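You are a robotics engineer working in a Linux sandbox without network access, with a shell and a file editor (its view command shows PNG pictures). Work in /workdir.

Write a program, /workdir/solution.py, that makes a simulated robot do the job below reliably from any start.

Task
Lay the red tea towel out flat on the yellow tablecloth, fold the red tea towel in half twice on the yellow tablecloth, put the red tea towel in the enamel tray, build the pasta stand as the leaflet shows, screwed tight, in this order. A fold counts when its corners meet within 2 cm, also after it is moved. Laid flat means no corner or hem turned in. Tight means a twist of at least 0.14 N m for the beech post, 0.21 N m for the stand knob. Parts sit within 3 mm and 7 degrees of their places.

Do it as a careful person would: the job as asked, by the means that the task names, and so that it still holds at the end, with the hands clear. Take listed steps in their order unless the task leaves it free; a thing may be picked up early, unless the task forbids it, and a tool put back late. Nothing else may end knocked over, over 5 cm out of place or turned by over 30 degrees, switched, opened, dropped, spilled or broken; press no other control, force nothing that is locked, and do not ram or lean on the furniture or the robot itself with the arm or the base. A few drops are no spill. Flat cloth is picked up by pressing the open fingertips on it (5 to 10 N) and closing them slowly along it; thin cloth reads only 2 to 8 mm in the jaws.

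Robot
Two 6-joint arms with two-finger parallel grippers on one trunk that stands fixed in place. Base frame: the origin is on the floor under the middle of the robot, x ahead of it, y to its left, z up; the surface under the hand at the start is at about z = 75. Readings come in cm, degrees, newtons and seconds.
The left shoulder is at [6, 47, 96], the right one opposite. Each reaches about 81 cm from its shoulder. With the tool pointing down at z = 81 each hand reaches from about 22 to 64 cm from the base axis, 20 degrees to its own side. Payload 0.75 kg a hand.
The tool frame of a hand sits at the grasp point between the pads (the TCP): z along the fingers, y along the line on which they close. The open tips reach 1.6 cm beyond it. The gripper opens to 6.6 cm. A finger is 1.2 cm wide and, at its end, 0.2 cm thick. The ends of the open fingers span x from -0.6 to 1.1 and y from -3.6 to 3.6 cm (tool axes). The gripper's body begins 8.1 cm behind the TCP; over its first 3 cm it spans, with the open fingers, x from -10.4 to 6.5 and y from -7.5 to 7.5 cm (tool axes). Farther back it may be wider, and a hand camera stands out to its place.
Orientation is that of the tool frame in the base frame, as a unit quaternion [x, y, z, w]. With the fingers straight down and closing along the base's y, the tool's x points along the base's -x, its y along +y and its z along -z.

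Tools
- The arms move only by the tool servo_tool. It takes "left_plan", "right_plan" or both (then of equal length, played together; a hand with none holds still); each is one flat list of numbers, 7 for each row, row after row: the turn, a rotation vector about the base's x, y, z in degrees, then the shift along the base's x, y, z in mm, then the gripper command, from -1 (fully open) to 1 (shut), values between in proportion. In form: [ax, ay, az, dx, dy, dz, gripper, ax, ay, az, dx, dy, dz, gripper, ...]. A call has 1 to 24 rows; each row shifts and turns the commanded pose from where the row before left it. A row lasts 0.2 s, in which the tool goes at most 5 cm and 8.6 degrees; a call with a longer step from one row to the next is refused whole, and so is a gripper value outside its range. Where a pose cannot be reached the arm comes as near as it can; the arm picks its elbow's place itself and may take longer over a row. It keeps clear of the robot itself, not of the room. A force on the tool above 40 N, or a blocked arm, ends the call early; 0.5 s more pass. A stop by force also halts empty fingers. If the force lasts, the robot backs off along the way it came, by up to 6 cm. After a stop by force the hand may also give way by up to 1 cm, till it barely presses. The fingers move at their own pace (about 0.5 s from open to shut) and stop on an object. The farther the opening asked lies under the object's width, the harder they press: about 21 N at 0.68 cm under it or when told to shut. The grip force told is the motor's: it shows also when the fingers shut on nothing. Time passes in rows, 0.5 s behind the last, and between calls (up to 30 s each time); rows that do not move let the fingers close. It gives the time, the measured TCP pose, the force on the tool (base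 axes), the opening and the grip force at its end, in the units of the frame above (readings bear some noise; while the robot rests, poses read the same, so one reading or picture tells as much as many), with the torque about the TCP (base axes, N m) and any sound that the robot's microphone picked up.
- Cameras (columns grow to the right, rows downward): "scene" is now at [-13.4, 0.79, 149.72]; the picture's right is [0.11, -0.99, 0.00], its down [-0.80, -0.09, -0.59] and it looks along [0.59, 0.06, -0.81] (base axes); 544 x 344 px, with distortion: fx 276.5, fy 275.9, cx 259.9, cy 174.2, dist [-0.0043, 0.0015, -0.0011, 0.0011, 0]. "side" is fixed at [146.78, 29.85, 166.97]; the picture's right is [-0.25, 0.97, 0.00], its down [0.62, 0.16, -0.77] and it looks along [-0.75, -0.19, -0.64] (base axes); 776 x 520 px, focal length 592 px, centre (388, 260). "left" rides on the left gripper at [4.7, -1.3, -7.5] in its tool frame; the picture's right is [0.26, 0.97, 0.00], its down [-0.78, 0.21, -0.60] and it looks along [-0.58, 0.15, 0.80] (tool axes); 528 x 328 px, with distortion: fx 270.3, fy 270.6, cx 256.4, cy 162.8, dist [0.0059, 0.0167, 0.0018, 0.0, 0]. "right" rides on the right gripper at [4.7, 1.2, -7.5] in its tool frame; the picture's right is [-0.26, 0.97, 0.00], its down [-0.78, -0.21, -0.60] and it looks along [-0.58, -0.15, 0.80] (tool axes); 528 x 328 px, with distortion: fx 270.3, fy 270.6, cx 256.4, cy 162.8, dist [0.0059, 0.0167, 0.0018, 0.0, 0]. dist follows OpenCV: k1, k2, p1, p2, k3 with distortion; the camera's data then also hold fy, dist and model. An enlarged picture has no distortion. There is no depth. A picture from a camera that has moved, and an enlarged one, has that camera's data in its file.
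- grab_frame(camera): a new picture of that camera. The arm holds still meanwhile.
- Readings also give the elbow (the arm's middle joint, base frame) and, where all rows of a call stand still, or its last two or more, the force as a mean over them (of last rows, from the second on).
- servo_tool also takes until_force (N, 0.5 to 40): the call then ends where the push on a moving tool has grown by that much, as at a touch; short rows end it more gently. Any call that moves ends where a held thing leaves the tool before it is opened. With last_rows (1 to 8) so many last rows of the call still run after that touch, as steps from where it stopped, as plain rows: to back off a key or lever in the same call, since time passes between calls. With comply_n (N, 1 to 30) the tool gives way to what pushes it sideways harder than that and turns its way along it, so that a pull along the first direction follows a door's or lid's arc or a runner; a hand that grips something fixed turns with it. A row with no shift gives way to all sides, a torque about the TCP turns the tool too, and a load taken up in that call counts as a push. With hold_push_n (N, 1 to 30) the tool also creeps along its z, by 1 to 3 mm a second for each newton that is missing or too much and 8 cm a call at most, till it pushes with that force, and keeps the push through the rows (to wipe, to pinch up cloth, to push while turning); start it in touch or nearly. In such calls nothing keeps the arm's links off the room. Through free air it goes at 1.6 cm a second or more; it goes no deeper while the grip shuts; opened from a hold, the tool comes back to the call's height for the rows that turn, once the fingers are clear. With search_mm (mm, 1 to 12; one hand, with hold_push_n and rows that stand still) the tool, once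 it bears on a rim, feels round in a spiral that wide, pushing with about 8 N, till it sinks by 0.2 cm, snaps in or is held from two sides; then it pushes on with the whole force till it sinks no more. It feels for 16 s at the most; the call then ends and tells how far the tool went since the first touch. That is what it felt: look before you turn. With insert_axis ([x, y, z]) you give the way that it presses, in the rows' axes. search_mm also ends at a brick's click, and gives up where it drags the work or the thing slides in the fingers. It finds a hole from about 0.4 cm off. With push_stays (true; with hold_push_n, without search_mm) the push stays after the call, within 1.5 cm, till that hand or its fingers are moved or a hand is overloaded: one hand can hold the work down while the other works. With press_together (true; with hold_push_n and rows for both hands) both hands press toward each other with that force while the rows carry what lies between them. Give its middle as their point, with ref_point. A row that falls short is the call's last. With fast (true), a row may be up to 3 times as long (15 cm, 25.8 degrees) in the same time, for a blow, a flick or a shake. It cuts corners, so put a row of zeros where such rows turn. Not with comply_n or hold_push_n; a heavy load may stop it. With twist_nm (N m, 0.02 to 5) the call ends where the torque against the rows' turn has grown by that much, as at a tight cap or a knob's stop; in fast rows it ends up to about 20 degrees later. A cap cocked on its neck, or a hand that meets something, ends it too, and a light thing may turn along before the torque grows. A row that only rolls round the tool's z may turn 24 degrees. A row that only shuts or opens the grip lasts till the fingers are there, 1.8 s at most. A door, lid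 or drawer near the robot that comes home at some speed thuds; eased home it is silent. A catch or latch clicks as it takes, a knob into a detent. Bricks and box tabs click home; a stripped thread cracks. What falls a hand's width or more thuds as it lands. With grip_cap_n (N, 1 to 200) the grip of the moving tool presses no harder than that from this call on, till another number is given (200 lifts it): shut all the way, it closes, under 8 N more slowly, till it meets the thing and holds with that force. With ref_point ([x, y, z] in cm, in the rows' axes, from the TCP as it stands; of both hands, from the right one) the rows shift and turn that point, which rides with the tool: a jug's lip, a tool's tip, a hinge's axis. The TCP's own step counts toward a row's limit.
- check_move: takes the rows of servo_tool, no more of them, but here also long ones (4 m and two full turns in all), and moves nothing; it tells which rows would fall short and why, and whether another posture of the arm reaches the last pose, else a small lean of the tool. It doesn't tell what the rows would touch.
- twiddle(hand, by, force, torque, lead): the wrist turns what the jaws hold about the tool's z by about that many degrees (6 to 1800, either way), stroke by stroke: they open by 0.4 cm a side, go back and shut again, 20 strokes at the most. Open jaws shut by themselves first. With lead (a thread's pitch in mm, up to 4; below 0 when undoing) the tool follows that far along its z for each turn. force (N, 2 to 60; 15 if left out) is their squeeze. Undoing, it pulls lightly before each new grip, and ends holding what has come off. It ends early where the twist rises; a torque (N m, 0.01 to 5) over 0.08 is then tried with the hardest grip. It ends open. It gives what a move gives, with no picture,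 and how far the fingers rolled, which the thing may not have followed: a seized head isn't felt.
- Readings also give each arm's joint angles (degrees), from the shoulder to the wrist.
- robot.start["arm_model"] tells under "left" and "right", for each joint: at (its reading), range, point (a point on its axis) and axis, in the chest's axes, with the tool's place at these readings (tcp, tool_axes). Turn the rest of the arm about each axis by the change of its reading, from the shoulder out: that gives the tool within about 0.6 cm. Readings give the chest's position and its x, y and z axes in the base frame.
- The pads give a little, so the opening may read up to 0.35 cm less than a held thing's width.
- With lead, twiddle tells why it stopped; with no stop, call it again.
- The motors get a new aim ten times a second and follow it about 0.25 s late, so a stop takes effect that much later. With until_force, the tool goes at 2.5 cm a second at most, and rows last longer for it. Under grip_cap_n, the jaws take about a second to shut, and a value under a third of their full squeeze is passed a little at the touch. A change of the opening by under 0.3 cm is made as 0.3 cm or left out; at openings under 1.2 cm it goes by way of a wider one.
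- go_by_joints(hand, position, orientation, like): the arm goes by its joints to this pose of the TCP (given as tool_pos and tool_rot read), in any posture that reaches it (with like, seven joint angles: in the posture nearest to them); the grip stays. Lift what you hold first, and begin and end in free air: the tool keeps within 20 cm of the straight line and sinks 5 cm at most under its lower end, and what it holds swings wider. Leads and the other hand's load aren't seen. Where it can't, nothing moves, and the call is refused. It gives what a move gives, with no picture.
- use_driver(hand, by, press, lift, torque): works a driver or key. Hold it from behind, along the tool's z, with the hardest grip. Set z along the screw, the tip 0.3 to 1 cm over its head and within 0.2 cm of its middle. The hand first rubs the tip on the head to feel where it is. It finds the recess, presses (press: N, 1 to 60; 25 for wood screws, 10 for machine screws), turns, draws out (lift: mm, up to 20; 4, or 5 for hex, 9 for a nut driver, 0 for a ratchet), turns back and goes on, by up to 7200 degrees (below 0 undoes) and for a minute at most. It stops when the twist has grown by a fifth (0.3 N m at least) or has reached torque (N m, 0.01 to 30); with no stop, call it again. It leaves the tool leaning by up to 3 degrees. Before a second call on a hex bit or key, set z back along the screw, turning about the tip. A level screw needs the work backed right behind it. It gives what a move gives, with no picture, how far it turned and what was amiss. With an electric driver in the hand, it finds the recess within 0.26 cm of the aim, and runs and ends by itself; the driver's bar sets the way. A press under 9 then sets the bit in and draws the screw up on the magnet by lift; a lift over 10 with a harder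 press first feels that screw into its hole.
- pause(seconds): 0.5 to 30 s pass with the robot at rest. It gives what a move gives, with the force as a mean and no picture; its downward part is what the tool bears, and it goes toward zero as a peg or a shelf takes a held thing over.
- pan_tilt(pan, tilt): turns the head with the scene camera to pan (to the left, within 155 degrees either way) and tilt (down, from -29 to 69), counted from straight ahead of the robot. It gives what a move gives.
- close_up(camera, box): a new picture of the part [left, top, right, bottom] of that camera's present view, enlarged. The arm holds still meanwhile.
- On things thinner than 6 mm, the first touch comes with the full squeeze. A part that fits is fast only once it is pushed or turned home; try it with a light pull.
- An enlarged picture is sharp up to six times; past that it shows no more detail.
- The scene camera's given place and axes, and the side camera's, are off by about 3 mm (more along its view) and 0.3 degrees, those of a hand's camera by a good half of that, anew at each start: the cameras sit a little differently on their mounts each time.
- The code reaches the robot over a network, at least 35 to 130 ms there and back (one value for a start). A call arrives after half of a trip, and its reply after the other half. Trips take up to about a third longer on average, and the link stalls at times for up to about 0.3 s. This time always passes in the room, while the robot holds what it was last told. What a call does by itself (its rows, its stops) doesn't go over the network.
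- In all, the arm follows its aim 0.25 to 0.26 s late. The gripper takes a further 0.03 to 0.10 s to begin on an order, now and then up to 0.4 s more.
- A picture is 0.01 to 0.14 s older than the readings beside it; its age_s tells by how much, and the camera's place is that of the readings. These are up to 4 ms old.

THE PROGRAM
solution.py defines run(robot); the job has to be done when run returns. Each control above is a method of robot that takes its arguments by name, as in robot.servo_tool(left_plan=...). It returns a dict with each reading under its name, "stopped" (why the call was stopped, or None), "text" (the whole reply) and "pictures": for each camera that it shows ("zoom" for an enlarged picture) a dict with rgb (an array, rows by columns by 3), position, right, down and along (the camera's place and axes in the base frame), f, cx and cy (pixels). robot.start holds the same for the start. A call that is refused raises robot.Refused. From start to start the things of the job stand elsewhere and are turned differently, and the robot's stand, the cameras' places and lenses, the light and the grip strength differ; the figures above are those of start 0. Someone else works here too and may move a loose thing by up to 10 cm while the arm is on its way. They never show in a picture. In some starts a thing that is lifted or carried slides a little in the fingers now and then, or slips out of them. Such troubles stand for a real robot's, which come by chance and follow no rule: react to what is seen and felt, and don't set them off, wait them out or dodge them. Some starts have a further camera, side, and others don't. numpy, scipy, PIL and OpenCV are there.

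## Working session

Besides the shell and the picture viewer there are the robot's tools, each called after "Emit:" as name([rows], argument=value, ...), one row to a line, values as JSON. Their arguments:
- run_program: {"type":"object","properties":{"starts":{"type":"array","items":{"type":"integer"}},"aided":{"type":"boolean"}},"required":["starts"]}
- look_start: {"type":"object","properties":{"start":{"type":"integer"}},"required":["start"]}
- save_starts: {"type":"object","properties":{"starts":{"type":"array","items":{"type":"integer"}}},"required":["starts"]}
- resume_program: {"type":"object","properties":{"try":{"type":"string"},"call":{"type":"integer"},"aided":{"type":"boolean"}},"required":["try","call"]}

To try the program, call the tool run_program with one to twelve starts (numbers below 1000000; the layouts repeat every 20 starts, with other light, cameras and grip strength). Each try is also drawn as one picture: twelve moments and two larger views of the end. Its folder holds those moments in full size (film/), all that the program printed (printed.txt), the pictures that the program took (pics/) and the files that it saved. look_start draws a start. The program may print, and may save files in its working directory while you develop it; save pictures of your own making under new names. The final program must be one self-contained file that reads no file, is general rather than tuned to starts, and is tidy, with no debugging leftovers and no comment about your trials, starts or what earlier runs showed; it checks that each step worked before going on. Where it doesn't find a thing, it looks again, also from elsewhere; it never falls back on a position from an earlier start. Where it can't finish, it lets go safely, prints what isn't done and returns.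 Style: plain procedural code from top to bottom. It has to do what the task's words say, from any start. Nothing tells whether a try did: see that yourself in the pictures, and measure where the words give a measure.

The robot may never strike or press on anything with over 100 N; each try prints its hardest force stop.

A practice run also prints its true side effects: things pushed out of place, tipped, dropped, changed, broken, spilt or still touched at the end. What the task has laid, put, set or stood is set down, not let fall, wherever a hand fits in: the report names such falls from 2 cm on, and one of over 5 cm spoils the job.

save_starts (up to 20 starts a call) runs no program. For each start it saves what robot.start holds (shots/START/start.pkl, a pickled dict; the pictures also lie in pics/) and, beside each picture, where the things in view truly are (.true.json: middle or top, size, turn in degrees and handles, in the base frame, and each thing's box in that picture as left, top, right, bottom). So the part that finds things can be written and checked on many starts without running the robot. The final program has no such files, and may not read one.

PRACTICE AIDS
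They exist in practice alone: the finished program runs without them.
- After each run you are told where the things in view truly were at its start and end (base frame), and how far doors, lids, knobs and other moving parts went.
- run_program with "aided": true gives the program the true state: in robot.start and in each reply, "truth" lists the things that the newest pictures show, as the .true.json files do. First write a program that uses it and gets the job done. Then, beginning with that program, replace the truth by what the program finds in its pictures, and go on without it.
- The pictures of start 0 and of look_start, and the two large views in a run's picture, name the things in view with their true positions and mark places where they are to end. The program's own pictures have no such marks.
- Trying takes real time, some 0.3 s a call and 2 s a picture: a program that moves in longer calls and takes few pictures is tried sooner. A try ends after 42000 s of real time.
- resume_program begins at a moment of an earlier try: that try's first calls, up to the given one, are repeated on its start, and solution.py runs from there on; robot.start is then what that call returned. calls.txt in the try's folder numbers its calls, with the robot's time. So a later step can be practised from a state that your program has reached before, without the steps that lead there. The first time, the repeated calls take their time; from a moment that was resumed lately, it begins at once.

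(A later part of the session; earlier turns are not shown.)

```bash
cd /workdir && cat src/towel.py
```

```text
# ---------------------------------------------------------------- handling the towel

FINGERTIP = vec(0.35, 0, TIP)
LOOP = 4.7  # how much cloth a pinch takes up
SQUEEZE = 8  # N; a harder grip snags the cloth


def fingertips(hand, point, height, yaw):
    """The tool pose with the fingertips at that height over point, closing across yaw; the fingers lean only as far as the reach asks."""
    point = at_height(point, TABLE + height)
    out = bearing(point - shoulder(hand))
    toward = out + wrap(yaw - out, 180) * (height < 1)
    for lean in range(-int(3 * max(21 - apart(point, shoulder(hand)), 0)) * (1 < height < 15), 84, 2):
        R = rot(lean * heading(toward - 90)) @ tool(yaw)
        if norm(point - R @ (FINGERTIP + 20 * UP) - shoulder(hand)) < REACH - 1 - (height < 1):
            break
    return point - R @ FINGERTIP, R


def tips(hand):
    p, R = pose(hand)
    return p + R @ FINGERTIP


def hover(goals, opening):
    """Brings the fingertips to just above the cloth, {hand: the pose 0.7 cm over it}."""
    goals = {hand: (p - 0.7 * at_height(R[:, 2], 0), R) for hand, (p, R) in goals.items()}
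    travel({hand: (p + 4 * UP, R) for hand, (p, R) in goals.items()}, TABLE + 8, opening=opening)
    reach(goals, 0.5, 2.0)


def bear(plans, push, **options):
    """Plays rows, {hand: rows}, while the fingertips keep up a push on the cloth."""
    stopped = call("servo_tool", **{hand + "_plan": rows for hand, rows in plans.items()}, hold_push_n=push, insert_axis=[0, 0, -1], **options)["stopped"]
    hs('bear')
    for hand in plans:
        pushed(hand, -UP)
    return not stopped


def press(slopes, push):
    """Presses the open fingertips on the cloth, and turns each hand till its closing line has its slope, {hand: degrees}."""
    for k in range(4):
        lines = {hand: pose(hand)[1][:, 1] for hand in slopes}
        turns = {hand: turn_onto(y, unit(at_height(y, 0)) + np.radians(slopes[hand]) * UP) for hand, y in lines.items()}
        if k and all(norm(rotvec(turns[hand])) < 0.4 and S["force"][hand][2] > 0.7 * push for hand in slopes):
            break
        bear({hand: row((ORIGIN, LEVEL), (ORIGIN, turn), S["grip"][hand]) + still([S["grip"][hand]] * (2 if k else 4))
              for hand, turn in turns.items()}, push, push_stays=True)


def close_along(drifts, push, gentle):
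    """Shuts the pressed fingers slowly, those of the gentle hands with less force; each hand goes along by its drift for each cm that they shut."""
    for _ in range(3):
        start = max(S["opening"][hand] for hand in drifts)
        openings = [start, *np.arange(start - 0.55, 1.2, -0.55), 0]
        plans = {hand: [row((ORIGIN, LEVEL), ((a - max(b, 0.6)) * drift, LEVEL), max(b, 1.25 * (hand in gentle))) for a, b in zip(openings, openings[1:])]
                 for hand, drift in drifts.items()}
        if bear({hand: sum(rows, []) + [0.0] * 6 + rows[-1][6:] for hand, rows in plans.items()}, push):
            break
    if gentle:
        bear({hand: still([0] * 3) for hand in gentle}, 1.5, grip_cap_n=SQUEEZE)
    S["grip"].update(dict.fromkeys(drifts, 0))
    return min(S["opening"][hand] for hand in drifts) > 0.08


def gather(edges, layers=1, gentle=(), bite=5.4, gap=0.9):
    """Takes the cloth by its edge, {hand: (point, the way inward)}: one finger pins it, and the other sweeps the edge up to that."""
    goals, slopes = {}, {}
    for hand, (point, inward) in edges.items():
        out = bearing(point - shoulder(hand)) + 50 * (hand == "left")
        goals[hand] = fingertips(hand, point + (bite - gap) / 2 * inward, 0.7, out + wrap(bearing(inward) + 90 - out, 180))
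        slopes[hand] = (0.8 * layers - 0.3) * np.sign(goals[hand][1][:, 1] @ inward)
    hover(goals, bite + gap)
    press(slopes, 7)
    return close_along({hand: inward / 2 for hand, (_, inward) in edges.items()}, 7, gentle)


def stroke(p, by):
    """The left hand presses its shut fingertips on the towel at p and slides it along."""
    hover({"left": fingertips("left", p, 0.7, bearing(p - shoulder("left")))}, 0)
    bear({"left": still([0] * 5)}, 4, push_stays=True)
    for _ in range(2):
        rest = at_height(p + by - tips("left"), 0)
        if norm(rest) > 0.7:
            move("left", pose("left")[0] + rest, step=0.9, hold_push_n=4, insert_axis=[0, 0, -1])
            pushed("left", -UP)
    hs('stroked')
    rise(["left"], TABLE + 5, rest=0)


def let_go(*hands, width=5.0):
    S["grip"].update(dict.fromkeys(hands, width))
    call("servo_tool", **{hand + "_plan": still([width]) for hand in hands}, grip_cap_n=200)


def aside(*hands):
    """Takes hands just out of the scene camera's view of the towel."""
    spots = dict(left=(vec(25, 13, -3), tool(25)), right=(vec(20, 35, -3), tool(70)))
    travel({hand: (shoulder(hand) + spots[hand][0], spots[hand][1]) for hand in hands}, TABLE + 9, 4.7)


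def see_table():
    return look("scene", box_corners((20, 68), (4, 62), (TABLE,)))


def see_towel(z=TABLE + 0.2):
    """The towel's outline, its corners counter-clockwise from the near right one, and the most that is missing of their tips."""
    outline = largest(table_map(see_table(), z)["towel"])
    need(len(outline) > 100, "the towel is not to be seen")
    corners = places(four_corners(outline))
    corners = np.roll(corners, -np.argmin(corners[:, 0] + corners[:, 1]), 0)
    tw('seen', corners)
    return places(outline), *sharp_corners(places(outline), corners)


def sides_of(corners):
    return np.linalg.norm(np.roll(corners, -1, 0) - corners, axis=1)


def area_in(outline):
    return cv2.contourArea(outline[:, :2].astype(np.float32))


def move_tray(tray, goal):
    """Slides the tray by its outer wall."""
    (p0, R0), (p1, R1) = ((at_height(c + heading(yaw + 90) * TRAY[1] / 2, TABLE + RIM + 0.2), tool(yaw)) for c, yaw in (tray, goal))
    travel({"left": (p0 + 4 * UP, R0)}, TABLE + 10, opening=4)
    reach({"left": (p0, R0)}, step=1.5)
    grip("left", 0)
    reach({"left": (p1 + 0.2 * UP, R1)}, step=1.2)
    let_go("left")


def both(steps, step=2.5, exact=False, **options):
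    """Both hands carry the towel; each step gives the places of the right and the left fingertips."""
    paths = {hand: [fingertips(hand, pair[k], pair[k][2] - TABLE, bearing(pair[1] - pair[0]) + S["twist"][hand]) for pair in steps]
             for k, hand in enumerate(("right", "left"))}
    need(carry(paths, step, **options), "the towel slipped from a hand")
    for _ in range(2 * exact):
        hs('  exact?')
        paths = {hand: path[-1:] for hand, path in paths.items() if norm(pose(hand)[0] - path[-1][0]) > 0.4}
        need(not paths or carry(paths, 1.0), "the towel slipped from a hand")


def both_tips():
    return np.array([tips("right"), tips("left")])


def raised(pair, x, height):
    """Two places on the table, moved ahead by x and lifted to height; either may differ between the two."""
    return np.c_[pair[:, 0] + x, pair[:, 1], np.zeros(2) + TABLE + height]


def take_edge(corners, inset=1.3, layers=1, gentle=()):
    """Both hands gather the near edge at its ends, the left one that far inside, and lift it."""
    v = unit(corners[3] - corners[0])
    u = np.cross(v, UP)
    need(gather(dict(right=(corners[0] + 1.3 * v, u), left=(corners[3] - inset * v, u)), layers, gentle), "a hand did not get hold of the towel")
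    hs('pinched')
    S["twist"] = {hand: wrap(bearing(pose(hand)[1][:, 1]) - 90 - bearing(tips("left") - tips("right"))) for hand in HANDS}
    both([raised(both_tips(), -0.5, 1.5), raised(both_tips(), -3, 2.5)], 1.2, True)


def level_pair(x, y, span):
    return np.array([(x, y, TABLE), (x, y + span, TABLE)])


def spread(most):
    """Moves the left hand away from the right one till that feels the pull of the edge between them; returns the span at which it is just taut."""
    way, slack, pull = unit(at_height(tips("left") - tips("right"), 0)), S["force"]["right"], 0
    while apart(tips("left"), tips("right")) < most and pull < 2:
        need(not shift("left", 1.0 * way)["stopped"] and min(S["opening"].values()) > 0.08, "the towel slipped from a hand")
        pull = max((S["force"]["right"] - slack) @ way, 0)
        hs('spread')
    return apart(tips("left"), tips("right")) - pull / 8 + 0.1


# ---------------------------------------------------------------- laying flat and folding

FLING = ((10, 0.8, 37.5), (20, 1.6, 37.5), (25, 2, 37.2), (25, 2, 34.5), (22, 2, 27), (18, 2, 20), (13, 2, 14), (9, 2, 9), (5, 1.5, 5.5), (1.5, 1.5, 4), (-2, 1.5, 3.8))


def make_room():
    """Slides the tray out of the way of the flat towel."""
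    pic = see_table()
    S["edge"], S["board"] = free_area(table_map(pic, TABLE))
    S["tray"] = tray = tray_in(pic)
    log(S["edge"], S["board"], tray)
    need(tray, "the tray is not to be seen")
    clear = S["board"] + TOWEL[1] + 7 + TRAY[1] / 2
    if tray[0][1] < clear:
        move_tray(tray, (vec(tray[0][0], clear, TABLE), 0))
        aside("left")


def is_flat(outline, corners, cut):
    short = np.tile(TOWEL, 2) - sides_of(corners)
    log('flat?', short, cut, area_in(outline) / np.prod(TOWEL))
    return cut < 0.9 and short.max() < 1.6 and area_in(outline) > 0.94 * np.prod(TOWEL)


def shake_out(corners):
    """Hangs the towel by its near edge and swings it out onto the tablecloth, so that this edge falls over the table's."""
    take_edge(corners, 2.2, gentle=("left",))
    pair = level_pair(S["edge"] + 3.7, S["board"] + 2.2, apart(*both_tips()))
    both([raised(pair, 8, 14), raised(pair, 8, 28), raised(pair, 0, 37.5)], 3.5)
    pair[1] = pair[0] + vec(-1, spread(TOWEL[1] - 3.2), 0)
    both([raised(pair, 0, 37.5)], 1.5)
    call("pause", seconds=1.0)
    hs('hang'); tw('hang', None, 0)
    both([raised(pair + vec(0, y, 0), x, height) for x, y, height in FLING], 14.5, fast=True)
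    let_go(*HANDS)
    aside(*HANDS)
    draw_up(TOWEL[0])


def draw_up(length):
    """Draws the towel by its far edge till its near edge has come up over the table's edge, which turns out hems and corners."""
    _, corners, _ = see_towel()
    u = np.cross(unit(corners[2] - corners[1]), UP)
    short = S["edge"] + 2.5 + length * u[0] - corners[1:3, 0].min()
    stroke(corners[1:3].mean(0) - 1.5 * u, vec(np.clip(short, 2, 12), 0, 0))
    aside("left")


def lay_flat():
    for _ in range(8):
        outline, corners, cut = see_towel()
        u, v = unit(corners[1] - corners[0]), unit(corners[3] - corners[0])
        if is_flat(outline, corners, cut):
            return
        spot = vec(S["edge"] + 4, S["board"] + 4, TABLE)
        if apart(corners[0], shoulder("right")) > apart(spot, shoulder("right")) + 3:
            stroke(corners[0] + 2 * (u + v), spot - corners[0])
            aside("left")
        else:
            shake_out(corners)
    raise Failed("the towel does not lie flat")


def free_corners(guesses, inward):
    """The right and left corner of the edge that lies on the table while the hands hold the other one."""
    outline = places(largest(table_map(see_table())["towel"]))
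    across = unit(guesses[1] - guesses[0])
    found = [corner_at(outline, guess, side * across, inward * np.cross(across, UP)) for guess, side in zip(guesses, (1, -1))]
    tw('free', found)
    need(all(found), "the towel's free corners are not to be seen")
    return np.array([corner for corner, _ in found])


def hang_up(corners, length, layers):
    """Hangs the towel by its near edge; returns the places on the table's edge for the two hands, and how much cloth hangs from each."""
    take_edge(corners, layers=layers)
    far = free_corners(corners[1:3] - vec(2, 0, 0), -1)
    hang = (far - both_tips()) @ np.cross(unit(far[1] - far[0]), UP) + 0.4
    hs('taken'); log('hang', hang)
    pair = level_pair(S["edge"] - 0.4, S["board"] + 3.6, apart(*both_tips()) + 0.6)
    both([raised(pair, 8, 0.4 * hang), raised(pair, 8, 0.75 * hang), raised(pair, 3, hang + 3)], 3, True)
    pair[1] = pair[0] + vec(0, spread(apart(corners[0], corners[3])), 0)
    hs('hang'); tw('hang', None, 0)
    return pair, hang


def lay_half(pair, hang, half, over):
    """Lets the towel's end down beside the table, draws it up till only so much hangs over, and lays the rest of the lower half down."""
    top, run, pull = hang - half, half - over + 3.5, 1.6 * over
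    both([raised(pair, -2.2, hang + 2.5), raised(pair, -2.2, hang - over - 1)], 1.5, True)
    hs('dip'); tw('dip')
    both([raised(pair, x, np.sqrt((hang - over - spare) ** 2 - (2 * pull * np.sinh(x / 2 / pull)) ** 2)) for x, spare in ((0.3 * run, 1), (0.6 * run, 0.7), (0.85 * run, 0.3), (run, 0))], 1.5, True)
    hs('taut'); tw('taut')
    both([raised(pair, run - 0.5, top + 2), raised(pair, half - over + 1, top - 1.2)], 1.5, True)
    hs('half'); see_table(); tw('half')


def lay_over(pair, top, crease):
    """Comes back over the lower half and lets the edge fall over the table's."""
    way = [(back * top, height * top) for back, height in ((0.2, 0.78), (0.5, 0.56), (0.72, 0.38))] + [(top - 1.1, 3.2)]
    both([raised(pair, crease - back, height) for back, height in way], 1.5, True)
    hs('over'); see_table(); sz('over', pair.mean(0) + vec(6, 0, 0), 14); tw('over')
    let_go(*HANDS)
    rise(HANDS, TABLE + 10, rest=0)
    aside(*HANDS)


def fold(corners, length, layers, over=6.0):
    """Folds the towel in half, with the crease at its far side."""
    pair, hang = hang_up(corners, length, layers)
    S['args'] = pair, hang, length
    checkpoint('hang')
    lay_half(pair, hang, length / 2, over)
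    checkpoint('half')
    lay_over(pair, hang - length / 2, length / 2 - over)
```

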